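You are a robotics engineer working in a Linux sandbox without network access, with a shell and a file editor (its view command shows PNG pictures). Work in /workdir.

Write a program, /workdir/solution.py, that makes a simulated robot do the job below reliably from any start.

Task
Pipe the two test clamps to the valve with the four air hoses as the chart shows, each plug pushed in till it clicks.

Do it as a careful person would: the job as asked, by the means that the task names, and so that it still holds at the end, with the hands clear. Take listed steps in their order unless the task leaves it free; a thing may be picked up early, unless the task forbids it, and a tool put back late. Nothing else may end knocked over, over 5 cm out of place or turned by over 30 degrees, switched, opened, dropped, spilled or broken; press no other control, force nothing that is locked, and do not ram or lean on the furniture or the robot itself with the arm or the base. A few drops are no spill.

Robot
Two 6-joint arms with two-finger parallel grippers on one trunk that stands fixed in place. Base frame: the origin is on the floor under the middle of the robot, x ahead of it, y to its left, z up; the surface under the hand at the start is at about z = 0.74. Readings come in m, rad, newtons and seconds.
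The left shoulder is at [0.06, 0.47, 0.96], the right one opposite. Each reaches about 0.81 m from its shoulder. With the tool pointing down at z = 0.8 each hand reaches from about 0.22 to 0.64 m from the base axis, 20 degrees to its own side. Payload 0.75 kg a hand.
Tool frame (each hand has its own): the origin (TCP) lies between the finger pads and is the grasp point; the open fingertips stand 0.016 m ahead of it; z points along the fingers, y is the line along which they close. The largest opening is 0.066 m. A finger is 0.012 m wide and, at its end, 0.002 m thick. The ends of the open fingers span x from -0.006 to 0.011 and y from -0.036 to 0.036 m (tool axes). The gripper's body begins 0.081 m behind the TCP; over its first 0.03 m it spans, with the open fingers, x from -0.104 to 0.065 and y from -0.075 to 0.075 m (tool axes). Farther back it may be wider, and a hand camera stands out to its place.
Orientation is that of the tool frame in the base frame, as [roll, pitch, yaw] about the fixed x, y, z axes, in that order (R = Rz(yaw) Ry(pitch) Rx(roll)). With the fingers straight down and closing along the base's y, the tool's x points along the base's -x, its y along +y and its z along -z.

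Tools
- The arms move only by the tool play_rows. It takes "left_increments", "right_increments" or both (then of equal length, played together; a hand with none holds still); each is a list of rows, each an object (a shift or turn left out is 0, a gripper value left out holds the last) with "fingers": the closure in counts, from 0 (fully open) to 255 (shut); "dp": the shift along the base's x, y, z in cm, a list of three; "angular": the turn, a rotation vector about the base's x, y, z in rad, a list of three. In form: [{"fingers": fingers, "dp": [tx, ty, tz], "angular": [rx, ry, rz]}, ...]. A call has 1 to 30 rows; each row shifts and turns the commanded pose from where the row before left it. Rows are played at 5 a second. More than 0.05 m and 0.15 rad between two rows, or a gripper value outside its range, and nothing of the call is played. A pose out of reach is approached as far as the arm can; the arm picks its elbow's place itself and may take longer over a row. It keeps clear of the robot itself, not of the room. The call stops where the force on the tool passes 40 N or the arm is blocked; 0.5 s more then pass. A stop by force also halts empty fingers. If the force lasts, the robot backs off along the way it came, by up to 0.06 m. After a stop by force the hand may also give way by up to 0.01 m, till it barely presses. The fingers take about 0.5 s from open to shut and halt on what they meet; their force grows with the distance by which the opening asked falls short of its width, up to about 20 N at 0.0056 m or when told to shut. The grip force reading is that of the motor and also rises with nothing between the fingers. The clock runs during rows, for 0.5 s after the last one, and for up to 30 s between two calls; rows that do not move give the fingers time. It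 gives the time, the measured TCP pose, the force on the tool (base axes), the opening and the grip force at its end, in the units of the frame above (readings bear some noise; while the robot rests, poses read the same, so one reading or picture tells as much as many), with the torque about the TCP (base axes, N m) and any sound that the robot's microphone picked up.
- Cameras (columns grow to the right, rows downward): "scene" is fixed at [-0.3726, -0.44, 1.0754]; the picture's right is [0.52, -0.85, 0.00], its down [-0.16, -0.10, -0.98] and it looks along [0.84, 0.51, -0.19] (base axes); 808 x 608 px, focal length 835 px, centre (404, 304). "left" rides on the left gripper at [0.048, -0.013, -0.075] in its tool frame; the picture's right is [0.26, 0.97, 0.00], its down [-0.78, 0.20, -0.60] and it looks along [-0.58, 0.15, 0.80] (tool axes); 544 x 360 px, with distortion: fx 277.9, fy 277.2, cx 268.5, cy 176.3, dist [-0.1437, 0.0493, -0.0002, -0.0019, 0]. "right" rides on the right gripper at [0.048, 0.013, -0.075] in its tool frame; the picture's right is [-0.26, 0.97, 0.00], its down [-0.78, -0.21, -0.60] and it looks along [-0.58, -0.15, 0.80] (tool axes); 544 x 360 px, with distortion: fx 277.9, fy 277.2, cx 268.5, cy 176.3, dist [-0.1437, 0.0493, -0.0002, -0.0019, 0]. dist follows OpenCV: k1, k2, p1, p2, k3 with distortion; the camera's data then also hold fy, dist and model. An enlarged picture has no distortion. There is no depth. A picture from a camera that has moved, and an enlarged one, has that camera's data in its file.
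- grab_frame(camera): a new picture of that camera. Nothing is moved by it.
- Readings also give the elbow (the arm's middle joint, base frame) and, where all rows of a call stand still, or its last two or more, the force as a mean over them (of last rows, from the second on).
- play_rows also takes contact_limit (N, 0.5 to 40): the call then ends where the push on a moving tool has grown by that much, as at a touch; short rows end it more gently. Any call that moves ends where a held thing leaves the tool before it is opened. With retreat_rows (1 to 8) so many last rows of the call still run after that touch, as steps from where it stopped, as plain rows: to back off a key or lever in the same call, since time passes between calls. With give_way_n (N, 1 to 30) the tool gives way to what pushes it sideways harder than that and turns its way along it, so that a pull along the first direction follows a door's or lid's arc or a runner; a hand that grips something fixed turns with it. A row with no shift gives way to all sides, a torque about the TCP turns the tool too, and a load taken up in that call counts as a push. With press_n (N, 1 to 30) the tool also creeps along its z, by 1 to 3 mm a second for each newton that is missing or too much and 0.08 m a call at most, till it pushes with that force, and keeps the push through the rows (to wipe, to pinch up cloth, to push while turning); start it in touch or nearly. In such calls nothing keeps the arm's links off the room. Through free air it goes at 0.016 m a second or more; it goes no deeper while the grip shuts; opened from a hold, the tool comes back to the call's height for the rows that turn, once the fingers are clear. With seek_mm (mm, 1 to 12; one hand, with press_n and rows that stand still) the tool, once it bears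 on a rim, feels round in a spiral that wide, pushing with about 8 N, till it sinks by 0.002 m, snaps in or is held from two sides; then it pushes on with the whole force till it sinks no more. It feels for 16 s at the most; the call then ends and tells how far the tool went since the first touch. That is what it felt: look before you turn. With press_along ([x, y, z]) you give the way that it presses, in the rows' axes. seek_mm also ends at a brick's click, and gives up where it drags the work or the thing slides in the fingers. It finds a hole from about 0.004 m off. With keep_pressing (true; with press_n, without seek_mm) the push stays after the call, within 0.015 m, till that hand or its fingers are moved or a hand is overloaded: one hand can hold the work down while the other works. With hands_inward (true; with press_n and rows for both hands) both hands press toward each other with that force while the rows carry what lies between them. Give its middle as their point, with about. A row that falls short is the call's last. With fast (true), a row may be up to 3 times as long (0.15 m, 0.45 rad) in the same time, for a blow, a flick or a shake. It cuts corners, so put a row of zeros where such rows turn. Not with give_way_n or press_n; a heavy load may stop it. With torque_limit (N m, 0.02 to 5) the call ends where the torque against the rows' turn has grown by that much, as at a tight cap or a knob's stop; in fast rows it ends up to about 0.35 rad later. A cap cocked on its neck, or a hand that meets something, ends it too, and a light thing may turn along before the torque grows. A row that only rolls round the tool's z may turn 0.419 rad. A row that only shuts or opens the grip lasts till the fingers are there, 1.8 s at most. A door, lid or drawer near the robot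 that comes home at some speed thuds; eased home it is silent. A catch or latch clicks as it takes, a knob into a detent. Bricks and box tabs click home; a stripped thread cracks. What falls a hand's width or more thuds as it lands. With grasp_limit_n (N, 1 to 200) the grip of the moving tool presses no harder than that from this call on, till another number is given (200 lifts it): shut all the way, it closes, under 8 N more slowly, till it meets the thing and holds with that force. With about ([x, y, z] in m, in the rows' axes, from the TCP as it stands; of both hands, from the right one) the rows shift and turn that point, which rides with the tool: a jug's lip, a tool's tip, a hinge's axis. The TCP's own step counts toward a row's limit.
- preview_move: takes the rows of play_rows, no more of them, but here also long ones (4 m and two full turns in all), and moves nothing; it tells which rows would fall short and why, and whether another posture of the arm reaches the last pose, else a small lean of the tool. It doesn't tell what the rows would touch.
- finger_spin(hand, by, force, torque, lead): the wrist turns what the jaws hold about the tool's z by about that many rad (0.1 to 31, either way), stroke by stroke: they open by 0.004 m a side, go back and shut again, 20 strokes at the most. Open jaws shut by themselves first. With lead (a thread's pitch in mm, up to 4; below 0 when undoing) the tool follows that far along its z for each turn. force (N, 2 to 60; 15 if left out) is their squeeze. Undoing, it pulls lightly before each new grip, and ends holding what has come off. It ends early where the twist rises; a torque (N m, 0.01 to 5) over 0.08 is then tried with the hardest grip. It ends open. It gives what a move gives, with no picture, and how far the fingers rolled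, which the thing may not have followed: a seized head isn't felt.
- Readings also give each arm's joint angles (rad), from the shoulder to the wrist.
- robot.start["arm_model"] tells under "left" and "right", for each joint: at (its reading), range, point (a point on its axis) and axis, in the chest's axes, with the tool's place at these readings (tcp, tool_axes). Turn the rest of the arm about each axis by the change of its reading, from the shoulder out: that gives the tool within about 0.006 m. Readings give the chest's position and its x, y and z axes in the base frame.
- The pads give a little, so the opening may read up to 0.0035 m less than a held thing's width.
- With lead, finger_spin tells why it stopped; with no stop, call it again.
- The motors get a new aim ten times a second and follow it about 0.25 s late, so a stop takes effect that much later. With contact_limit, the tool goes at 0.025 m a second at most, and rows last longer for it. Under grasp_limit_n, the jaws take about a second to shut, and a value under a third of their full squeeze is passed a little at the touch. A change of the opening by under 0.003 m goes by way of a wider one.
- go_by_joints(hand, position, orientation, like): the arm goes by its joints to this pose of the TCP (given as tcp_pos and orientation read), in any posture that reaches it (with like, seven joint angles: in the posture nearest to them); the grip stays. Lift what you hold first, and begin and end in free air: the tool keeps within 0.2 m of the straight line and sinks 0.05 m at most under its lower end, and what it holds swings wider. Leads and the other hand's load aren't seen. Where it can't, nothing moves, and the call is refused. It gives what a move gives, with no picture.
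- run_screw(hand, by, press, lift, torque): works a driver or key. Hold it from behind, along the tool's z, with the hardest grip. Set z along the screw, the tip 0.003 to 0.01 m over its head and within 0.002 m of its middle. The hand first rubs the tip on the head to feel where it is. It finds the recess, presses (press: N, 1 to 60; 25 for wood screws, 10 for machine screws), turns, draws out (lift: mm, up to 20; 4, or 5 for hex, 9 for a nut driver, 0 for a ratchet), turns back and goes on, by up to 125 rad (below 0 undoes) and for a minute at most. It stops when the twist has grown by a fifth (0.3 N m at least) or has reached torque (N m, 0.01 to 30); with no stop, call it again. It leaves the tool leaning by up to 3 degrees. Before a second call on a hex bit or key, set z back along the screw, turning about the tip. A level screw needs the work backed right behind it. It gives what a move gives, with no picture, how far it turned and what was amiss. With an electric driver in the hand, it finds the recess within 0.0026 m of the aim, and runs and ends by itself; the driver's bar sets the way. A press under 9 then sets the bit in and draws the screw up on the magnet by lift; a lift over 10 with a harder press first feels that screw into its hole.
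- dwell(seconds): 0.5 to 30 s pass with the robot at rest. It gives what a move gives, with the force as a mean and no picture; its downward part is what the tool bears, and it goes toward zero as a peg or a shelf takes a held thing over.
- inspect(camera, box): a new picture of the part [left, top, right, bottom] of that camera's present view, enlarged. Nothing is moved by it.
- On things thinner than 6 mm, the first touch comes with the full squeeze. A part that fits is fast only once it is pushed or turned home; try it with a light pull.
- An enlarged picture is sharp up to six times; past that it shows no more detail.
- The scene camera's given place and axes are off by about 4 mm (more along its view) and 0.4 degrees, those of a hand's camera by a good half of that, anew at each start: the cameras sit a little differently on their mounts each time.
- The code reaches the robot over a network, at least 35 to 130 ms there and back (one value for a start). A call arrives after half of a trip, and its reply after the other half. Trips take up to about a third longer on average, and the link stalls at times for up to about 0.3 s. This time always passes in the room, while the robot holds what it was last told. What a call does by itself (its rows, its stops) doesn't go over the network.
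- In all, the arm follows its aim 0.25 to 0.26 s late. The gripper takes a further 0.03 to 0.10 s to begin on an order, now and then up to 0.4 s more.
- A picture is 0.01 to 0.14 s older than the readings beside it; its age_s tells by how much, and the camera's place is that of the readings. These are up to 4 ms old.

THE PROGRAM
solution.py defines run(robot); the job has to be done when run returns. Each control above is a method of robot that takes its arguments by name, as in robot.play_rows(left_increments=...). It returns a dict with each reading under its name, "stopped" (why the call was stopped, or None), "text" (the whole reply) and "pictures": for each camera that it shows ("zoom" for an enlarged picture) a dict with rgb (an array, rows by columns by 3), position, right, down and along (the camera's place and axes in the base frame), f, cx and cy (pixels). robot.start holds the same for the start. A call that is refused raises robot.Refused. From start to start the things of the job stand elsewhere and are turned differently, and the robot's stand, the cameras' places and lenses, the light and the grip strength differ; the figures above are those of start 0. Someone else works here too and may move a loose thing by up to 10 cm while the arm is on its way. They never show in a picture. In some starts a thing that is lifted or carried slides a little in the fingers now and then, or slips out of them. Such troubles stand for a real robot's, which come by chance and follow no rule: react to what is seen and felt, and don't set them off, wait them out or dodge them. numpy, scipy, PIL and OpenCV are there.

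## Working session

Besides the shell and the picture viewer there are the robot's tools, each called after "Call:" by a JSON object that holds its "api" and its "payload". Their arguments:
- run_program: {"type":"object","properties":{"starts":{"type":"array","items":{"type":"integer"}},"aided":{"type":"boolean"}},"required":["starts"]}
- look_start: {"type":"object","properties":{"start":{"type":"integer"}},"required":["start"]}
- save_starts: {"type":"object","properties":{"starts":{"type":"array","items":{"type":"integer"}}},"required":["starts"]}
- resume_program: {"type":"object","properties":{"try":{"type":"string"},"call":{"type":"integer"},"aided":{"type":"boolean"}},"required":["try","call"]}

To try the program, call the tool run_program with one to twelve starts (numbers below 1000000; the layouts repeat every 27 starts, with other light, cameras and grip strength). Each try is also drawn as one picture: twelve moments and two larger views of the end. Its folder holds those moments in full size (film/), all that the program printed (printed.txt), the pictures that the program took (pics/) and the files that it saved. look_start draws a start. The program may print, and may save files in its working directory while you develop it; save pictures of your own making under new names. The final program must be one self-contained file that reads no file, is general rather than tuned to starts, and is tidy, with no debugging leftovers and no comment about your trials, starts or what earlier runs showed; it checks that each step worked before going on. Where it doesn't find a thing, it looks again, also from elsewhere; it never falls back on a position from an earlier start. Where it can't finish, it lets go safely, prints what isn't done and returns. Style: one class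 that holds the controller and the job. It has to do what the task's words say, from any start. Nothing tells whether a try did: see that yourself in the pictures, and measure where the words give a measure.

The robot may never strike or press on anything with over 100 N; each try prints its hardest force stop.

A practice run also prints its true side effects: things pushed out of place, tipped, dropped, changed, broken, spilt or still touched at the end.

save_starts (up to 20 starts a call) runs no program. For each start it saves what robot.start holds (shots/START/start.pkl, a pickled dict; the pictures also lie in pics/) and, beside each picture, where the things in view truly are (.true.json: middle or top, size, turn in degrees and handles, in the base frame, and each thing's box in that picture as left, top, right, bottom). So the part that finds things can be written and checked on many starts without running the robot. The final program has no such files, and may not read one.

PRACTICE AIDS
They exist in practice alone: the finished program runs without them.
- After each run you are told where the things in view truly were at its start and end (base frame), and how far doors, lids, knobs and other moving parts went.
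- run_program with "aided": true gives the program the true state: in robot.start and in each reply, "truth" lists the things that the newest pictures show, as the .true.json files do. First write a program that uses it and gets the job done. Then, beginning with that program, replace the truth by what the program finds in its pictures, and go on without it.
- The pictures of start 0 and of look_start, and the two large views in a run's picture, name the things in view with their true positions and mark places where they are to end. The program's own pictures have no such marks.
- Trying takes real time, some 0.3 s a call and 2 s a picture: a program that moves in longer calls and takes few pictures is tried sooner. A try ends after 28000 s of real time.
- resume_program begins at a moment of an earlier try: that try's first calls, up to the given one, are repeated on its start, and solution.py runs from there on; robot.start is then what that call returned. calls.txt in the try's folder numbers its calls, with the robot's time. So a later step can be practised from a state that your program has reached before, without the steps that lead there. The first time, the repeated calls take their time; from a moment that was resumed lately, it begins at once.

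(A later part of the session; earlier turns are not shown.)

```bash
cd /workdir; sed -n 1,420p prog.py
```

```text
"""Pipes the two test clamps to the valve with the four air hoses.

Lengths are in metres. All places are in the rig's frame: its origin is on the bench under the
middle of the row of ports, x goes into the ports, y to the left and z up. A pose is
[x, y, z, heading, tilt, roll], the angles in degrees; a held plug points along the heading.
"""
from itertools import combinations, product
from types import SimpleNamespace

import cv2
import numpy as np
from scipy import ndimage
from scipy.optimize import least_squares
from scipy.spatial import cKDTree
from scipy.spatial.transform import Rotation

# The chart: each hose's port on the valve and on its clamp, the inner loops first.
CHART = {"black": ("B1", "SILL OPEN"), "red": ("B2", "BELT SHUT"),
         "blue": ("A1", "SILL SHUT"), "green": ("A2", "BELT OPEN")}
# Hues as seen against the bench: the direction in log-chroma and the strength at which they begin.
HUES = {"red": (3, 0.18), "brass": (-72, 0.06), "green": (-157, 0.08), "blue": (132, 0.17)}

# The rig: its ports, and its blocks as (front, y, half width, height).
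PORTS = {name: np.array([0, y, 0.040]) for name, y in [
    ("SILL SHUT", 0.255), ("SILL OPEN", 0.195), ("A1", 0.075), ("B1", 0.025),
    ("A2", -0.025), ("B2", -0.075), ("BELT SHUT", -0.195), ("BELT OPEN", -0.255)]}
ROW = np.array(list(PORTS.values()))
BLOCKS = [(0, 0, 0.1, 0.075), (0.005, 0.05, 0.015, 0.1), (0, 0.225, 0.055, 0.075),
          (0.035, 0.225, 0.035, 0.135), (0.015, 0.15, 0.15, 0.012)]
PORT_RADIUS, PORT_BORE = 0.0097, 0.0053
BENCH_HEIGHT, BENCH_END = 0.74, 0.65
STAND_FRONT, STAND_HEIGHT = 0.183, 0.1
GRID = np.stack(np.meshgrid(np.arange(-0.32, 0.1, 0.001), np.arange(-0.62, 0.62, 0.001),
                            [0.005], indexing="ij"), -1)[:, :, 0].astype(np.float32)

# A plug, from the middle of its sleeve towards its tip: (material, [(length, radius), ...]).
PLUG = [("other", [(-0.04, 0.0033), (-0.0205, 0.0033)]),
        ("other", [(-0.0205, 0.0037), (-0.011, 0.0055)]),
        ("sleeve", [(-0.011, 0.0066), (-0.0102, 0.0074), (0.0102, 0.0074), (0.011, 0.0068)]),
        ("brass", [(0.011, 0.007), (0.0175, 0.007)]),
        ("brass", [(0.0175, 0.0035), (0.0285, 0.0035), (0.031, 0.0025), (0.032, 0.0005)])]
MATERIALS = ["other", "sleeve", "brass"]
EDGE_NOISE = 1.0
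ENTERED, SEATED, PLUG_END = 0.004, 0.0145, 0.035
NOSE, SLEEVE_RADIUS = 0.032, 0.0075
HOSE_RADIUS, HOSE_LENGTH, BEND_RADIUS = 0.0033, 0.465, 0.115

# The arm: the half width of each joint's friction band (rad) and its stiffness (N m/rad).
JOINTS = [0, 1, 3, 4, 5, 6]
PLAY = np.array([0.002, 0.019, 0.008, 0, 0, 0])
STIFFNESS = np.array([140, 320, 290, 76, 220, 200])
MOST_SAG = 0.08
WRIST, REACH, FULL_REACH, TWIST = 0.2, 0.575, 0.595, 156
FINGERS_DOWN = np.diag([-1.0, 1.0, -1.0])
FINGERTIP, FINGER_SLOPE, FULL_OPENING = 0.016, 0.35, 0.066
GRIPPER = np.array(
    [(x * (0.006 + FINGER_SLOPE * d), y * (0.0145 + 0.42 * d), FINGERTIP - d)
     for d in np.arange(0.004, 0.09, 0.008) for x in (-1, 0, 1) for y in (-1, 1)]
    + [(x * (0.035 - abs(y) / 5), y, -0.08) for x in np.linspace(-1, 1, 5) for y in np.linspace(-0.075, 0.075, 11)]
    + [(x, y, z) for x, z in ((0.065, -0.07), (-0.06, -0.1), (-0.104, -0.1)) for y in (-0.02, 0, 0.02)])
FINGER_END = np.array([(0.002 + x * (0.006 + 0.24 * d), y * (0.002 + 0.38 * d), FINGERTIP - d)
                       for d in (0, 0.012) for x in (-1, 1) for y in (0, 1)])
TILT = 25

# Poses of the left hand (mirrored for the right one) and the picture rows that are enlarged.
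BARE_VIEWS = np.array([[-0.14, 0.48, 0.2, 0, 0, 0], [-0.08, 0.42, 0.2, 0, 0, 0]])
ROW_VIEW = np.array([-0.22, 0.10, 0.29, -15, 35, 0])
PORT_VIEWS = np.array([[-0.16, 0.26, 0.19, 0, 20, 0], [-0.15, 0.06, 0.15, 0, 20, 0],
                       [-0.16, 0.10, 0.19, 35, 15, 0], [-0.15, 0.30, 0.17, -50, 15, 0]])
WATCH = np.array([-0.09, 0.25, 0.49, 90, -35, -5])
ELSEWHERE = np.array([[0, 0, 0, 0, 0, 0], [0.02, 0.05, 0, 0, 0, 0], [-0.04, -0.03, 0, 0, 0, 0]])
LOOKOUTS = np.array([[-0.27, 0.24, 0.45, 90, -20, 0], [-0.27, 0.2, 0.45, 90, -52, 0]])
DRAWING = np.array([[-0.1, 0.5, 0.08, 90, 30, 0], [-0.09, 0.6, 0.22, 90, 50, 0], [-0.07, 0.6, 0.38, 90, 62, 0]])
HANGING = np.array([-0.04, 0.45, 0.5, 90, 55, 0])
LAYING = np.array([[-0.03, 0.38, 0.5, -88, 42, 0], [-0.035, 0.32, 0.45, -88, 42, 0], [-0.045, 0.19, 0.36, -88, 35, 0],
                   [-0.055, 0.08, 0.24, -88, 30, 0], [-0.065, 0.01, 0.14, -88, TILT, 0], [-0.075, 0, 0.06, -85, TILT, 0]])
SET_ASIDE = np.array([-0.07, 0, 0.018, -20, TILT, 0])
WHOLE, HALVES, HOVER, SLIT = (0, 360), [(0, 205), (155, 360)], (0, 180), (100, 250)
# Where the plug is aimed, push after push, from where the port is seen (to the arm's side, up).
AIMS = np.array([[0, 0, 0], [0, 0, 1.5], [0, -1.2, -0.7], [0, 1.2, -0.7]]) / 1000
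ROUNDS, LAYINGS = 30, 4


def turn(vector):
    return Rotation.from_rotvec(vector).as_matrix()


def turn_between(a, b):
    return Rotation.from_matrix(b @ a.T).as_rotvec()


def tool_axes(pose):
    heading, tilt, roll = np.asarray(pose, float)[..., 3:].T
    angles = np.stack([heading, roll, -tilt], -1)
    return Rotation.from_euler("ZXY", angles, degrees=True).as_matrix() @ FINGERS_DOWN


def shifted(pose, shift):
    return np.concatenate([pose[..., :3] + shift, pose[..., 3:]], -1)


def drawn_back(pose, distance):
    return shifted(pose, -distance * tool_axes(pose)[..., 2])


def wrap(angle, about=0):
    return (angle - about + 180) % 360 - 180 + about


def along(heading):
    return np.stack([np.cos(np.radians(heading)), np.sin(np.radians(heading))], -1)


def heading_of(vector):
    return np.degrees(np.arctan2(vector[..., 1], vector[..., 0]))


def length(vector):
    return np.linalg.norm(vector, axis=-1)


def sample(image, points):
    """The values of a top-view image at these places."""
    cells = np.rint((points[..., :2] - GRID[0, 0, :2]) * 1000).astype(int)
    cells = np.clip(cells, 0, np.array(image.shape) - 1)
    return image[cells[..., 0], cells[..., 1]]


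def blur(image, sigma):
    return cv2.GaussianBlur(image.astype(np.float32), (0, 0), sigma)


def median(image, size):
    return cv2.medianBlur(np.clip(image * 200 + 128, 0, 255).astype(np.uint8), size) / 200 - 0.64


def shade(tint, name):
    """How clearly (0 to 1) each log-chroma value has the named hue."""
    direction, faint = HUES[name]
    tint = tint * np.exp(-1j * np.radians(direction))
    return np.clip((tint.real - abs(tint.imag) - faint) / 0.24, 0, 1).astype(np.float32)


def greyness(tint):
    """How clearly (0 to 1) each log-chroma value is neutral, unlike a shadow on the bench."""
    tint = blur(tint.real, 1) + 1j * blur(tint.imag, 1)
    return np.clip(1.9 - abs(tint - (-0.04 + 0.12j)) / 0.09, 0, 1)


def disc(size):
    return cv2.getStructuringElement(cv2.MORPH_ELLIPSE, (size, size))


def grown(mask, size):
    return cv2.dilate(mask.astype(np.uint8), disc(size)) > 0


def solid(mask, size, speck=25):
    """The mask with its highlights filled in and its specks left out."""
    mask = cv2.morphologyEx(mask.astype(np.uint8), cv2.MORPH_CLOSE, disc(size))
    _, labels, stats, _ = cv2.connectedComponentsWithStats(mask)
    return (stats[:, cv2.CC_STAT_AREA] > speck)[labels] & (mask > 0)


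def under_loop(colour, places):
    """Whether the fitted hose of this colour covers plugs at these places that point away from the middle."""
    legs = np.array([PORTS[name][1] for name in CHART[colour]])
    ahead = (legs - places[..., 1:2]) * np.sign(legs)
    return (abs(ahead - 0.01) < 0.05).any(-1) | (ahead.prod(-1) < 0) & (places[..., 0] < -0.15)


def project(view, points):
    seen = (points - view.place) @ (view.axes @ view.lens.T)
    return seen[..., :2] / np.maximum(seen[..., 2:], 1e-3)


def rays(view, pixels):
    return np.insert(pixels, 2, 1, axis=-1) @ (view.axes @ np.linalg.inv(view.lens)).T


def unproject(view, pixels, height):
    ray = rays(view, pixels)
    return view.place + ray * (height - view.place[2]) / np.minimum(ray[..., 2:], -1e-3)


def past_fingers(view, ray, margin):
    """Which of these lines of sight pass over the fingertips or between the fingers."""
    x, y, z = np.moveaxis(ray @ view.tool, -1, 0)
    eye = view.arm.eye
    half_width = 0.006 + FINGER_SLOPE * (FINGERTIP - eye[2])
    tip = (FINGERTIP - eye[2]) / np.maximum(z, 1e-6)
    enter = (eye[0] - half_width) / np.maximum(-x - FINGER_SLOPE * z, 1e-6)
    leave = np.minimum(tip, (eye[0] + half_width) / np.maximum(FINGER_SLOPE * z - x, 1e-6))
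    widest = np.maximum(abs(eye[1] + enter * y), abs(eye[1] + leave * y))
    return (eye[0] + tip * x > 0.011 + margin) | (widest < view.gap / 2 - margin)


def plug_parts(centre, axis):
    """A plug as convex parts: (material, points)."""
    across = np.cross(axis, [0, 0, 1]) / np.hypot(axis[0], axis[1])
    rim = along(np.arange(0, 360, 15)) @ [across, np.cross(axis, across)]
    return [(material, np.concatenate([centre + s * axis + r * rim for s, r in rings]))
            for material, rings in PLUG]


def plug_axis(layout):
    """The direction of a held plug in the tool's frame."""
    tilt, skew = np.radians(layout[3:5])
    return np.array([-np.cos(tilt), skew, np.sin(tilt)])


def port_parts(centre):
    corners = np.insert(along(np.arange(30, 390, 60)), 0, 0, axis=1)
    return [("brass", centre + PORT_RADIUS * corners), ("other", centre + PORT_BORE * corners - [1e-4, 0, 0])]


def outline(view, parts):
    """Points on the visible borders of the materials, as blends of the parts' points.

    Gives their blends, their outward normals in the picture and their materials.
    """
    pixels = project(view, np.concatenate([points for _, points in parts]))
    firsts = np.cumsum([0] + [len(points) for _, points in parts])
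    drawing = np.zeros(view.light.shape, np.uint8)
    blends, normals, materials = [], [], []
    for index in np.argsort([-length(points.mean(0) - view.place) for _, points in parts]):
        material, own = MATERIALS.index(parts[index][0]), pixels[firsts[index]:firsts[index + 1]]
        hull = firsts[index] + cv2.convexHull(own.astype(np.float32), returnPoints=False).ravel()
        cv2.fillConvexPoly(drawing, np.rint(pixels[hull]).astype(np.int32), material)
        for a, b in zip(hull, np.roll(hull, -1)):
            side = pixels[b] - pixels[a]
            count = int(length(side) / 2) + 1
            for share, sign in product((np.arange(count) + 0.5) / count, (1, -1)):
                blends.append(np.bincount([a, b], [1 - share, share], len(pixels)))
                normals.append(sign * side[::-1] * [1, -1] / length(side))
    blends, normals = np.array(blends), np.array(normals)
    inside, outside = (ndimage.map_coordinates(drawing, (blends @ pixels + reach * normals).T[::-1], order=0, cval=9)
                       for reach in (-2, 2))
    visible = (inside != outside) & (inside > 0) & (np.maximum(inside, outside) < 9)
    return blends[visible], normals[visible], inside[visible]


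def fit_outline(view, maps, parts_of, x, expected, spread):
    """The parameters, near the expected ones, at which the parts' outlines lie on the materials' edges.

    Also gives the share of the outline that was found.
    """
    def pixels_of(x):
        return project(view, np.concatenate([points for _, points in parts_of(x)]))

    scale = view.lens[0, 0] / length(parts_of(x)[0][1].mean(0) - view.place)
    maps = np.stack([blur(maps[name], 0.7) for name in MATERIALS[1:]])
    for reach in scale * np.geomspace(0.004, 0.0005, 14):
        blends, normals, materials = outline(view, parts_of(x))
        points = blends @ pixels_of(x)
        offsets = np.linspace(-2, 2, 33) * reach
        columns, rows = np.moveaxis(points[:, None] + offsets[:, None] * normals[:, None], -1, 0)
        profiles = ndimage.map_coordinates(maps, [materials[:, None] - 1 + 0 * rows, rows, columns], order=1, mode="nearest")
        drops = np.maximum(-np.gradient(profiles, axis=1), 0) * np.exp(-(offsets / reach) ** 2 / 2)
        misses = drops ** 2 @ offsets / ((drops ** 2).sum(1) + 1e-9)
        trust = np.clip(drops.sum(1) * 3 - 0.3, 0, 1) / (1 + (2 * misses / reach) ** 2)
        slopes = np.array([((blends @ pixels_of(x + step) - points) * normals).sum(1)
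                           for step in np.diag(spread) / 100]) * 100
        weighted = slopes * trust / (EDGE_NOISE * reach) ** 2
        x = x + spread * np.linalg.solve(weighted @ slopes.T + np.eye(len(x)), weighted @ misses + (expected - x) / spread)
    return x, trust.mean()


class Piping:
    def __init__(self, robot):
        self.robot = robot
        self.reply = robot.start
        self.origin, self.frame = np.array([0.49, 0, BENCH_HEIGHT]), np.eye(3)
        self.arms = [self.make_arm("left", 1), self.make_arm("right", -1)]
        self.sightings = []
        self.edge = -0.3
        self.fitted = set()
        self.tries = dict.fromkeys(CHART, 0)
        self.tried_spots = []
        self.heard, self.popped, self.finished = "", False, False
        self.heights = self.obstacles()

    def obstacles(self, margin=0.004):
        """The height of the rig and its fitted plugs over each place on the bench."""
        blocks = [(front, side * y, half_width, height) for front, y, half_width, height in BLOCKS for side in (1, -1)]
        blocks += [(-0.04, PORTS[name][1], SLEEVE_RADIUS, PORTS[name][2] + SLEEVE_RADIUS) for name in self.fitted]
        return np.max([(height + margin) * (GRID[..., 0] > front - margin) * (abs(GRID[..., 1] - y) < half_width + margin)
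                       for front, y, half_width, height in blocks], axis=0)

    # ---- The arms ----

    def make_arm(self, name, side):
        model, camera = self.reply["arm_model"][name], self.reply["pictures"][name]
        chest = np.array(self.reply["chest position"])
        axes = np.array(model["axis"])[JOINTS]
        tcp, tool = self.reading(name)
        arm = SimpleNamespace(
            name=name, side=side, mirror=np.array([1, side, 1, side, 1, side]),
            rest=np.array(model["at"])[JOINTS], points=np.array(model["point"])[JOINTS] + chest,
            axes=axes / length(axes)[:, None], tcp=model["tcp"] + chest,
            tool=Rotation.from_matrix(np.transpose(model["tool_axes"])).as_matrix(),
            mount=(camera["position"] - tcp) @ tool,
            eye_axes=tool.T @ np.c_[camera["right"], camera["down"], camera["along"]],
            limits=(np.array(model["range"])[JOINTS] + [0.1, -0.1]).T,
            offset=np.zeros(6), sag=np.zeros(6), bench=0.07 - 0.17j,
            bias=np.array([0, -0.0005 * side, 0.001]), put_down=None)
        self.read(arm)
        arm.aim, arm.eye = arm.q, arm.mount
        return arm

    def reading(self, name):
        turned = Rotation.from_euler("xyz", self.reply[name + "_orientation"])
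        return np.array(self.reply[name + "_tcp_pos"]), turned.as_matrix()

    def read(self, arm):
        coarse = np.array(self.reply[arm.name + "_joint angles"])[JOINTS]
        arm.q = self.inverse(arm, *self.reading(arm.name), coarse)
        arm.gap = self.reply[arm.name + "_finger_gap"]
        arm.force = np.array(self.reply[arm.name + "_contact_force"]) @ self.frame

    @staticmethod
    def forward(arm, q):
        """The tool's place, axes and Jacobian in the base frame."""
        R, shift, axes, points = np.eye(3), np.zeros(3), [], []
        for axis, point, step in zip(arm.axes, arm.points, turn(arm.axes * (q - arm.rest)[:, None])):
            axes.append(R @ axis)
            points.append(R @ point + shift)
            shift = shift + R @ (point - step @ point)
            R = R @ step
        tcp = R @ arm.tcp + shift
        return tcp, R @ arm.tool, np.hstack([np.cross(axes, tcp - np.array(points)), axes]).T

    def inverse(self, arm, tcp, tool, q):
        for _ in range(30):
            p, R, J = self.forward(arm, q)
            error = np.r_[tcp - p, turn_between(R, tool)]
            if abs(error).max() < 1e-6:
                break
            step = np.linalg.solve(J.T @ J + 1e-6 * np.eye(6), J.T @ error)
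            q = q + step * min(1, 0.4 / abs(step).max())
        return q

    def hand(self, arm, q):
        """The tool's true place and axes at these joint readings."""
        p, R, _ = self.forward(arm, q + arm.offset)
        return (p - self.origin) @ self.frame, self.frame.T @ R

    def joints(self, arm, pose, q):
        """The joint readings, near q, at which the tool truly has this pose."""
        place, axes = self.origin + self.frame @ pose[:3], self.frame @ tool_axes(pose)
        return self.inverse(arm, place, axes, q + arm.offset) - arm.offset

    def pose(self, arm):
        p, R = self.hand(arm, arm.q)
        heading, roll, tilt = Rotation.from_matrix(R @ FINGERS_DOWN).as_euler("ZXY", degrees=True)
        return self.unwound(arm, np.r_[p, heading, -tilt, roll])

    def to_wrist(self, arm, poses):
        return drawn_back(poses, WRIST)[..., :3] - (arm.points[1] - self.origin) @ self.frame

    def unwound(self, arm, pose):
        """The pose with its heading counted so that the wrist stays within its range."""
        return np.r_[pose[:3], wrap(pose[3], heading_of(self.to_wrist(arm, pose))), pose[4:]]

    def overreach(self, arm, poses):
        """How far the poses lie beyond the arm's reach; a degree of twist counts as 1 mm."""
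        wrist = self.to_wrist(arm, poses)
        twist = abs(wrap(poses[..., 3] - heading_of(wrist)))
        return np.max([length(wrist) - REACH, 0.19 - length(wrist), (twist - TWIST) / 1000], axis=0)

    def within_reach(self, arm, pose):
        wrist, reach = self.to_wrist(arm, pose), np.interp(pose[2], [0.15, 0.4], [FULL_REACH, REACH])
        return shifted(pose, wrist * (min(1, reach / length(wrist)) - 1))

    def collides(self, poses):
        points = poses[..., None, :3] + GRIPPER @ np.swapaxes(tool_axes(poses), -1, -2)
        heights = np.maximum(sample(self.heights, points), STAND_HEIGHT * (points[..., 0] < STAND_FRONT - self.origin[0]))
        return ((heights > 0) & (points[..., 2] < heights) | (abs(points[..., 1]) > BENCH_END)).any(-1)

    def listen(self, reply):
        sounds = "".join(line for line in reply["text"].splitlines() if "heard" in line)
        self.heard += sounds
        self.popped |= "pop" in sounds
        return reply

    def send(self, arm, rows):
        self.reply = self.listen(self.robot.play_rows(**{arm.name + "_increments": rows}))
        for each in self.arms:
            self.read(each)
        if self.reply["stopped"]:
            arm.aim = arm.q
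            raise RuntimeError(f"the {arm.name} arm was stopped: {self.reply['stopped']}")
        if "out of reach" in self.reply["text"]:
            arm.aim = arm.q + arm.sag
            raise RuntimeError(f"the {arm.name} arm fell short")

    def aim(self, arm, aims):
        """Leads the commanded pose through these joint angles."""
        rows, last = [], self.forward(arm, arm.aim)
        for aim in aims:
            now = self.forward(arm, aim)
            shift, twist = now[0] - last[0], turn_between(last[1], now[1])
            count = int(max(length(shift) / 0.04, length(twist) / 0.14)) + 1
            rows += [{"dp": list(100 * shift / count), "angular": list(twist / count)}] * count
            last = now
        arm.aim = aims[-1]
        for first in range(0, len(rows), 30):
            self.send(arm, rows[first:first + 30])

    def move(self, arm, *goals, pace=0.025, learn=True):
        """Goes through the poses; each joint is led by its friction band and its sag."""
        path = [self.pose(arm)]
        for goal in goals:
            way = self.unwound(arm, goal) - path[-1]
            count = int(max(length(way[:3]) / pace, abs(way[3:]).max() / (280 * pace))) + 1
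            path += list(np.linspace(path[-1], path[-1] + way, count + 1)[1:])
        q = before = arm.q
        lead, aims = np.clip(arm.aim - arm.q - arm.sag, -PLAY, PLAY), []
        for pose in path[1:]:
            step = np.clip(self.joints(arm, self.within_reach(arm, pose), q), *arm.limits) - q
```

```bash
cd /workdir; sed -n 420,820p prog.py
```

```text
            step = np.clip(self.joints(arm, self.within_reach(arm, pose), q), *arm.limits) - q
            q = q + step
            lead = lead + (PLAY * np.sign(step) - lead) * np.minimum(abs(step) / 0.001, 1)
            aims.append(q + arm.sag + lead)
        self.aim(arm, aims)
        if learn:
            lag = arm.aim - arm.q
            sag = np.where(abs(arm.q - before) > 0.002, lag - lead, np.clip(arm.sag, lag - PLAY, lag + PLAY))
            if abs(sag).max() < MOST_SAG:
                arm.sag = arm.sag + (sag - arm.sag) * 0.6
            else:
                arm.aim = arm.q + arm.sag + lead

    def advance(self, arm, line, step, learn=True):
        """Steps along a line parallel to x, far enough that neither shoulder nor elbow has to turn back."""
        here = np.r_[self.pose(arm)[0], line[1:]]
        q = self.joints(arm, here, arm.q)
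        rates = (self.joints(arm, shifted(here, [0.001, 0, 0]), q) - q) / 0.001
        ahead = np.clip(((arm.q - q) / rates)[1:3].max(), 0, 0.003)
        self.move(arm, shifted(here, [ahead + step, 0, 0]), learn=learn)

    def press(self, arm, line, force):
        """Presses along a line parallel to x: towards the rig, or away from it with a force below 0."""
        q = self.joints(arm, np.r_[self.pose(arm)[0] + 0.001 * np.sign(force), line[1:]], arm.q)
        J, inwards = self.forward(arm, q)[2], np.r_[self.frame[:, 0], 0, 0, 0]
        lead = PLAY * np.clip(np.linalg.solve(J, inwards) * 2, -1, 1) * np.sign(force)
        self.aim(arm, [q + arm.sag + lead + force * inwards @ J / STIFFNESS])

    def park(self, arm, variant=0):
        """Lifts the hand clear, to where its camera overlooks this arm's half of the bench."""
        too_far = max(self.origin[0] - 0.47, 0)
        pose = (WATCH + ELSEWHERE[variant % len(ELSEWHERE)] - too_far * np.array([1, 0, 0, 0, 0, 110])) * arm.mirror
        pose[1] -= self.origin[1]
        if length(self.pose(arm)[:3] - pose[:3]) > 0.02:
            self.move(arm, pose, pace=0.035)
        if arm.gap < 0.06:
            self.set_fingers(arm, FULL_OPENING)

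    def set_fingers(self, arm, opening):
        self.send(arm, [{"fingers": max(int(round(255 * (1 - opening / FULL_OPENING))), 0)}])

    # ---- Finding the rig ----

    def picture(self, arm, rows):
        half = (rows[1] - rows[0]) * 272 // 360
        box = [272 - half, rows[0], 272 + half, rows[1]]
        data = self.listen(self.robot.inspect(camera=arm.name, box=box))["pictures"]["zoom"]
        tool = np.c_[data["right"], data["down"], data["along"]] @ arm.eye_axes.T
        tool = Rotation.from_matrix(tool).as_matrix()
        red, green, blue = np.moveaxis(np.log(blur(data["rgb"], 0.6) + 10), -1, 0)
        return self.locate(SimpleNamespace(
            arm=arm, gap=arm.gap, q=self.inverse(arm, data["position"] - tool @ arm.mount, tool, arm.q),
            light=(red + green + blue) / 3, tint=red - green + 1j * (blue - green) - arm.bench,
            lens=np.array([[data["f"], 0, data["cx"]], [0, data["f"], data["cy"]], [0, 0, 1]])))

    def locate(self, view):
        view.tcp, view.tool = self.hand(view.arm, view.q)
        view.place, view.axes = view.tcp + view.tool @ view.arm.eye, view.tool @ view.arm.eye_axes
        return view

    def find_fingertips(self, arm):
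        """Corrects the camera's place on the hand by where it sees the fingertips against the bare bench."""
        def parts(x):
            end = FINGER_END + [0, view.gap / 2, 0]
            return [("sleeve", view.tcp + (x + end * [1, side, 1]) @ view.tool.T) for side in (1, -1)]

        self.set_fingers(arm, 0.045)
        for pose in BARE_VIEWS:
            self.move(arm, pose * arm.mirror, pace=0.035)
            view = self.picture(arm, HOVER)
            dark = np.clip((np.percentile(view.light, 80) - view.light - 0.3) / 1.2, 0, 1)
            x, found = fit_outline(view, {"sleeve": dark, "brass": 0 * dark}, parts, np.zeros(3), 0, np.full(3, 0.004))
            if found > 0.25:
                arm.eye = arm.eye - x
                break

    @staticmethod
    def brass_spots(view):
        """The pixels at the middle of all things of about a port's size that are brassier than their surroundings."""
        around = median(view.tint.real, 31) + 1j * median(view.tint.imag, 31)
        brass = ndimage.binary_fill_holes(solid(shade(view.tint - around, "brass") > 0.2, 5, 6))
        _, _, stats, pixels = cv2.connectedComponentsWithStats(brass.astype(np.uint8))
        distance = length(unproject(view, pixels, ROW[0, 2]) - view.place)
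        size = np.sqrt(stats[:, cv2.CC_STAT_AREA]) * distance / view.lens[0, 0]
        return pixels[(size > 0.004) & (size < 0.022) & (distance < 0.8)]

    def match_row(self, view):
        """Picks out the row of ports by its spacing."""
        pixels = self.brass_spots(view)
        spots, row = unproject(view, pixels, ROW[0, 2]) @ [1, 1j, 0], ROW @ [1, 1j, 0]
        best, match = 5.2, None
        for first, second, (a, b) in product(spots, spots, combinations(row, 2)):
            scale = (second - first) / (b - a)
            if abs(scale - 1) < 0.4:
                misses = abs(first + scale * (row[:, None] - a) - spots) / 0.012
                score = np.maximum(1 - misses.min(1) ** 2, 0).sum()
                if score > best:
                    hit = misses.min(1) < 1
                    best, match = score, (view, ROW[hit], pixels[misses.argmin(1)[hit]])
        return match

    def match_near(self, view):
        """Pairs each port with the brass spot where it is expected."""
        pixels = self.brass_spots(view)
        misses = length(unproject(view, pixels, ROW[0, 2]) - ROW[:, None])
        clear = past_fingers(view, ROW - view.place, 0.002)
        inside = (abs(project(view, ROW) / view.light.shape[::-1] - 0.5) < 0.475).all(1)
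        hit = ((misses < 0.02).sum(1) == 1) & clear & inside
        return (view, ROW[hit], pixels[misses[hit].argmin(1)]) if hit.any() else None

    def calibrate(self):
        """Fits the rig's place and the offsets of the joint readings to all sightings of ports."""
        def misfit(x):
            self.origin, self.frame = x[:3].copy(), turn([0, 0, x[3]])
            for arm, offset in zip(self.arms, x[4:].reshape(2, 6)):
                arm.offset = offset.copy()
            misses = [(project(self.locate(view), places) - pixels).ravel() / view.lens[0, 0] / 0.008
                      for view, places, pixels in self.sightings]
            return np.concatenate(misses + [x[4:] / 0.03, [(x[2] - BENCH_HEIGHT) / 0.002]])

        yaw = np.radians(heading_of(self.frame[:, 0]))
        start = np.r_[self.origin, yaw, self.arms[0].offset, self.arms[1].offset]
        misfit(least_squares(misfit, start, loss="soft_l1", f_scale=2, x_scale=0.02).x)

    def balance_white(self, view):
        """Notes the bench's colour as this camera shows it, unless the bench is overexposed."""
        seen, flat = self.visible(view)
        seen &= GRID[..., 0] > -0.2
        if np.median(flat(view.light)[seen]) < np.log(240):
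            view.arm.bench += np.median(flat(view.tint.real)[seen]) + 1j * np.median(flat(view.tint.imag)[seen])

    def find_edge(self, view):
        """The x of the bench's front edge, where the picture turns dark."""
        seen, flat = self.visible(self.locate(view))
        light = np.ma.median(np.ma.array(flat(view.light), mask=~seen), axis=1)
        x = GRID[5:-5, 0, 0]
        drops = np.ma.filled(light[10:] - light[:-10], 0) * (x < -0.15)
        return x[drops >= 0.8 * drops.max()].max()

    def find_rig(self, variant):
        from_above = []
        for arm in self.arms:
            self.find_fingertips(arm)
            self.park(arm, variant)
            from_above.append(self.picture(arm, WHOLE))
            self.balance_white(from_above[-1])
            for tilt in (0, -8, 8, -16, 16):
                self.move(arm, (ROW_VIEW + ELSEWHERE[variant] + [0, 0, 0, 0, tilt, 0]) * arm.mirror)
                match = self.match_row(self.picture(arm, WHOLE))
                if match:
                    break
            else:
                raise RuntimeError(f"the {arm.name} camera does not find the ports")
            self.sightings.append(match)
            self.calibrate()
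            for pose in PORT_VIEWS:
                self.move(arm, pose * arm.mirror)
                match = self.match_near(self.picture(arm, WHOLE))
                if match:
                    self.sightings.append(match)
                    self.calibrate()
            self.park(arm)
        self.edge = np.mean([self.find_edge(view) for view in from_above])

    # ---- Finding the hoses ----

    def visible(self, view):
        """What of the bench the picture shows, and a function that turns a picture into a top view."""
        pixels = project(view, GRID).astype(np.float32)

        def flat(image):
            return cv2.remap(image.astype(np.float32), pixels, None, cv2.INTER_LINEAR)

        seen = (flat(np.ones(view.light.shape)) > 0.99) & (GRID[..., 0] > self.edge)
        ray = GRID[seen] - view.place
        clear = past_fingers(view, ray, 0.003) & (length(ray) < 0.73)
        for height in (0.005, 0.025, 0.045, 0.075, 0.1, 0.135):
            if height < view.place[2]:
                clear &= sample(self.heights, view.place + ray * (view.place[2] - height) / -ray[:, 2:]) < height
        seen[seen] = clear
        return seen, flat

    def top_view(self, view):
        """Adds to a picture what of the bench it shows, and a mask of each material on it."""
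        view.seen, flat = self.visible(view)
        view.masks = {name: solid(view.seen & (flat(shade(view.tint, name)) > 0.3), 3) for name in HUES}
        view.masks["brass"] = solid(view.seen & (flat(shade(view.tint, "brass")) > 0.15), 5, 12)
        coloured = ndimage.binary_dilation(np.any(list(view.masks.values()), axis=0))
        light = flat(view.light)
        dark = cv2.morphologyEx(light * view.seen, cv2.MORPH_CLOSE, disc(33)) - light > 0.5
        view.masks["black"] = solid(view.seen & ~coloured & dark & (flat(greyness(view.tint)) > 0.5), 7)
        view.plugs = [plug for colour in CHART for plug in self.find_plugs(view.masks, colour)]
        for plug in view.plugs:
            forwards, sideways = ((GRID[..., :2] - plug.place[:2]) @ along(plug.heading + angle) for angle in (0, 90))
            ferrule = (abs(forwards + 0.016) < 0.009) & (abs(sideways) < 0.006)
            view.masks["black"] = solid(view.masks["black"] & ~ferrule, 1)
            view.masks[plug.colour] |= ferrule & (abs(sideways) < 0.004)
        return view

    def survey(self, views):
        """The masks and plugs on the bench, each place taken from the picture that shows most around it."""
        views = [self.top_view(view) for view in views]
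        margins = [cv2.distanceTransform(view.seen.astype(np.uint8), cv2.DIST_L2, 3) for view in views]
        source = np.argmax(margins, axis=0)
        masks = {name: np.choose(source, [view.masks[name] for view in views]) for name in views[0].masks}
        found = [(sample(margin, plug.place), plug) for view, margin in zip(views, margins) for plug in view.plugs]
        plugs = []
        for _, plug in sorted(found, key=lambda pair: -pair[0]):
            if all(other.colour != plug.colour or length(plug.place - other.place) > 0.035 for other in plugs):
                plugs.append(plug)
        return SimpleNamespace(views=views, masks=masks, plugs=sorted(plugs, key=lambda plug: -plug.score))

    def find_plugs(self, masks, colour):
        """Sleeves of this colour with brass at one end."""
        sleeves = blur(masks[colour], 4.5)
        peaks = (sleeves > 0.62) & (sleeves == cv2.dilate(sleeves, np.ones((21, 21))))
        headings = np.arange(-180, 180, 4)
        axes = np.stack([along(headings), along(headings + 90)], 1)
        nudges = np.array(list(product(range(-6, 7, 2), repeat=2))) / 1000
        plugs = []
        for peak in GRID[peaks][:, :2]:
            def share(image, lengths, widths):
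                points = np.array(list(product(lengths, widths))) / 1000 @ axes
                return sample(image, peak + nudges[:, None, None] + points).mean(-1)

            sleeve = share(masks[colour], (-9, -5, 0, 5, 9), (-5, -2, 2, 5))
            brass = share(masks["brass"], (13, 16, 19, 22, 25, 28), (-2, 0, 2))
            flanks = share(masks[colour], (-18, -8, 0, 8), (-10, 10))
            hose = share(masks[colour], (-23, -26, -29, -32), (-1, 1))
            score = sleeve + brass + (hose - flanks) / 2
            best = np.unravel_index(score.argmax(), score.shape)
            if sleeve[best] > 0.55 and brass[best] > 0.25 and score[best] > 1.4:
                plugs.append(SimpleNamespace(colour=colour, place=np.r_[peak + nudges[best[0]], SLEEVE_RADIUS],
                                             heading=headings[best[1]], radius=SLEEVE_RADIUS, score=score[best]))
        return plugs

    def scene(self, bench, colour):
        """The loose plugs and straight bits of one hose, and the clutter around them."""
        own, anchors = bench.masks[colour], [port - [PLUG_END, 0, 0] for port in self.ports_fitted(colour)]
        others = np.any([mask for name, mask in bench.masks.items() if name != colour], axis=0)
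        plugs = [plug for plug in bench.plugs if plug.colour == colour][:2 - len(anchors)]
        hoses, nose = np.any([bench.masks[name] for name in CHART if name != colour], axis=0), np.arange(0.012, 0.04, 0.002)
        for plug in plugs:
            crossed = sample(hoses & ~grown(bench.masks["brass"], 3), plug.place[:2] + nose[:, None] * along(plug.heading))
            plug.covered = (0.047 - nose[crossed]).max(initial=0)
        bits, points = [], GRID[own][:, :2]
        tree = cKDTree(points)
        for seed in points[np.unique(np.rint(points / 0.012), axis=0, return_index=True)[1]]:
            centre = points[tree.query_ball_point(seed, 0.012)].mean(0)
            near = points[tree.query_ball_point(centre, 0.012)]
            if (len(near) > 60 and all(length(centre - plug.place[:2]) > 0.032 for plug in plugs)
                    and all(length(centre - anchor[:2]) > 0.15 for anchor in anchors)):
                spread, directions = np.linalg.eigh(np.cov(near.T))
                if spread[0] < 0.003 ** 2 and spread[1] > 0.0055 ** 2:
                    bits.append(SimpleNamespace(place=np.r_[near.mean(0), HOSE_RADIUS],
                                                heading=heading_of(directions[:, 1]), radius=HOSE_RADIUS, covered=0))
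        return SimpleNamespace(colour=colour, arm=self.arm_for(colour), anchors=anchors, plugs=plugs, bits=bits,
                               own=own, others=others)

    def overview(self, variant):
        """The whole bench as both hands see it from above."""
        for arm in self.arms:
            self.park(arm, variant)
        views = [self.picture(arm, rows) for arm in self.arms for rows in HALVES]
        if self.popped:
            self.fitted = {name for colour in CHART for name in CHART[colour]
                           if name in self.fitted and self.shows_plug(views, colour, name)}
            self.heights, self.popped = self.obstacles(), False
        return self.survey(views)

    def shows_plug(self, views, colour, name):
        """Whether a picture shows a sleeve of this colour at the port."""
        patch = np.array(list(product((-3, 0, 3), (-3, 0, 3), [0]))) / 1000
        points = PORTS[name] - [SEATED, 0, 0] + patch * [2, 1, 0] + patch[:, None]
        return any(ndimage.map_coordinates(self.material_maps(view, colour)["sleeve"], project(view, points).T[::-1],
                                           order=1).mean(0).max() > 0.33 for view in views)

    def ports_fitted(self, colour):
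        return [PORTS[name] for name in CHART[colour] if name in self.fitted]

    def legs(self):
        """The y at which each fitted hose leaves the rig."""
        return np.array([PORTS[name][1] for name in self.fitted])

    def arm_for(self, colour):
        return self.arms[int(PORTS[CHART[colour][1]][1] < 0)]

    @staticmethod
    def lying_over(bench, colour):
        """The other hoses that fill a gap in this one in some picture."""
        upper = set()
        for view in bench.views:
            labels, count = ndimage.label(view.masks[colour], np.ones((3, 3)))
            ferrules = grown(blur(view.masks[colour], 4.5) > 0.62, 25)
            covers = {other: grown(solid(view.masks[other], 1, 100), 5 if other == "black" else 3)
                      for other in CHART if other != colour}
            for a, b in combinations([np.argwhere(labels == index + 1) for index in range(count)], 2):
                distances, nearest = cKDTree(a).query(b)
                end = distances.argmin()
                gap = tuple(np.rint(np.linspace(b[end], a[nearest[end]], 11)).astype(int).T)
                share, other = max((cover[gap].mean(), other) for other, cover in covers.items())
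                if distances[end] < 70 and share > max(view.seen[gap].mean() / 2, 0.3) and not ferrules[gap].all():
                    upper.add(other)
        return upper

    @staticmethod
    def loose_end(scene):
        """Where the loose plug nearest to its arm lies, or would lie if the hose went on straight."""
        ends = [plug.place for plug in scene.plugs]
        known = scene.anchors + ends
        if len(known) < 2 and scene.bits:
            start = known[0] if known else min((bit.place for bit in scene.bits), key=lambda p: scene.arm.side * p[1])
            last = max(scene.bits, key=lambda bit: length(bit.place - start))
            way, onwards = (last.place - start)[:2], along(last.heading)
            hidden = max(HOSE_LENGTH - length(way), 0.03)
            ends.append(last.place + np.r_[hidden * onwards * np.sign(onwards @ way), 0])
        return max(ends, key=lambda end: scene.arm.side * end[1] - max(-0.25 - end[0], 0) * 9, default=None)

    @staticmethod
    def material_maps(view, colour):
        if colour == "black":
            sleeve = np.clip((np.percentile(view.light, 90) - view.light - 0.4) / 1.0, 0, 1)
            sleeve = sleeve * greyness(view.tint)
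        else:
            sleeve = shade(view.tint, colour)
        return {"sleeve": sleeve, "brass": shade(view.tint, "brass")}

    def measure_lying(self, view, plug):
        """Refines the place and heading of a plug from close by; its size tells whether it rests above the bench."""
        def centre(x):
            return np.r_[x[:2], SLEEVE_RADIUS] + x[3] * upwards / upwards[2]

        def parts(x):
            return plug_parts(centre(x), np.r_[along(x[2]), 0])

        upwards, maps = view.place - plug.place, self.material_maps(view, plug.colour)
        start = np.r_[plug.place[:2] - 0.006 * along(plug.heading), plug.heading, 0]
        for rise in (0.015, 1e-4):
            x, found = fit_outline(view, maps, parts, start, start, np.array([0.005, 0.005, 8, rise]))
            if x[3] > 0.006 and found > 0.25:
                break
        plug.place, plug.heading = centre(x), x[2]

    # ---- Picking up and towing ----

    def grips(self, arm, scene, spots, to_insert, slack=0):
        """All ways for this arm to take hold at these spots, the best first."""
        grips, things = [], scene.own | scene.others
        for spot in spots:
            if to_insert:
                ways = product([0], [TILT], [0, -8, 8, -15, 15])
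            elif spot.radius == SLEEVE_RADIUS:
                ways = product([0, 180], [0, TILT, -20], [0, -10, 10, -18, 18, -25, 25])
            else:
                ways = product([0, 180], [0, TILT, -20], [0, -10, 10])
            ways = np.array(list(ways))
            forward, sideways = along(spot.heading), along(spot.heading + 90)
            beyond = np.arange(0.003, 0.0135, 0.001)
            offsets = np.multiply.outer([1, -1], spot.radius + beyond)[..., None, None] * sideways
            taken = sample(things, spot.place[:2] + offsets + np.linspace(-0.008, 0.008, 9)[:, None] * forward)
            room = np.where(taken.mean(-1) > 0.2, beyond, beyond[-1]).min(-1)
            fingers = spot.radius + np.minimum(room / 2 - 0.0017, 0.005)
            crowding = np.clip((0.009 - room) / 0.006, 0, 1).sum() * 3

            poses = np.c_[np.zeros((len(ways), 3)), ways + [spot.heading, 0, 0]]
            axes = tool_axes(poses)
            height = spot.place[2] - spot.radius + (abs(axes[:, 2]) @ [0.006, fingers.mean(), FINGERTIP])
            depth = (spot.place[2] - height - 0.002 * axes[:, 2, 0]) / axes[:, 2, 2]
            poses[:, :3] = spot.place - 0.002 * axes[:, :, 0] - depth[:, None] * axes[:, :, 2]
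            poses[:, :2] += sideways * (fingers[0] - fingers[1]) / 2
            possible = (self.overreach(arm, poses) < slack) & ~self.collides(poses) & ~self.collides(drawn_back(poses, 0.05))
            costs = crowding + (ways[:, 2] / 15) ** 2 + (spot.radius == HOSE_RADIUS) * (1 + abs(ways[:, 1]) / 40)
            stems = poses[:, 1] + (0.03 - poses[:, 2]) * axes[:, 1, 2] / axes[:, 2, 2]
            costs += 3 * (spot.place[0] > -0.14) * (abs(stems[:, None] - self.legs()) < 0.016).any(1)
            grips += [SimpleNamespace(arm=arm, spot=spot, pose=pose, opening=fingers.sum(), cost=cost, to_insert=to_insert)
                      for pose, cost in zip(poses[possible], costs[possible])]
        return sorted(grips, key=lambda grip: grip.cost)

    def look_closely(self, grip, colour):
        """The grip as it has to be, seen from just above it."""
        view = self.picture(grip.arm, HOVER)
        scene = self.scene(self.survey([view]), colour)
        spots = scene.plugs if grip.spot.radius == SLEEVE_RADIUS else scene.bits
        spots = [spot for spot in spots if length(spot.place - grip.spot.place) < 0.04]
        if grip.spot.radius == SLEEVE_RADIUS:
            for plug in spots:
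                self.measure_lying(view, plug)
        grips = [other for other in self.grips(grip.arm, scene, spots, grip.to_insert, 0.004)
                 if abs(wrap(other.pose[3] - grip.pose[3])) < 60]
        return min(grips, default=None, key=lambda other: other.cost + length(other.pose[4:] - grip.pose[4:]) / 8
                   + length(other.spot.place - grip.spot.place) / 0.01)

    def home_in(self, grip, colour):
        """Hovers over the spot, and looks again till the grip is as planned."""
        arm, misses = grip.arm, 0
        self.move(arm, drawn_back(grip.pose, 0.13), pace=0.035)
        self.set_fingers(arm, 0.027 if grip.pose[0] > -0.05 else 0.045)
        for _ in range(4):
            self.move(arm, drawn_back(shifted(grip.pose, np.r_[0.01 * misses * along(grip.pose[3]), 0]), 0.05 + 0.01 * misses))
            seen = self.look_closely(grip, colour)
            if not seen:
```

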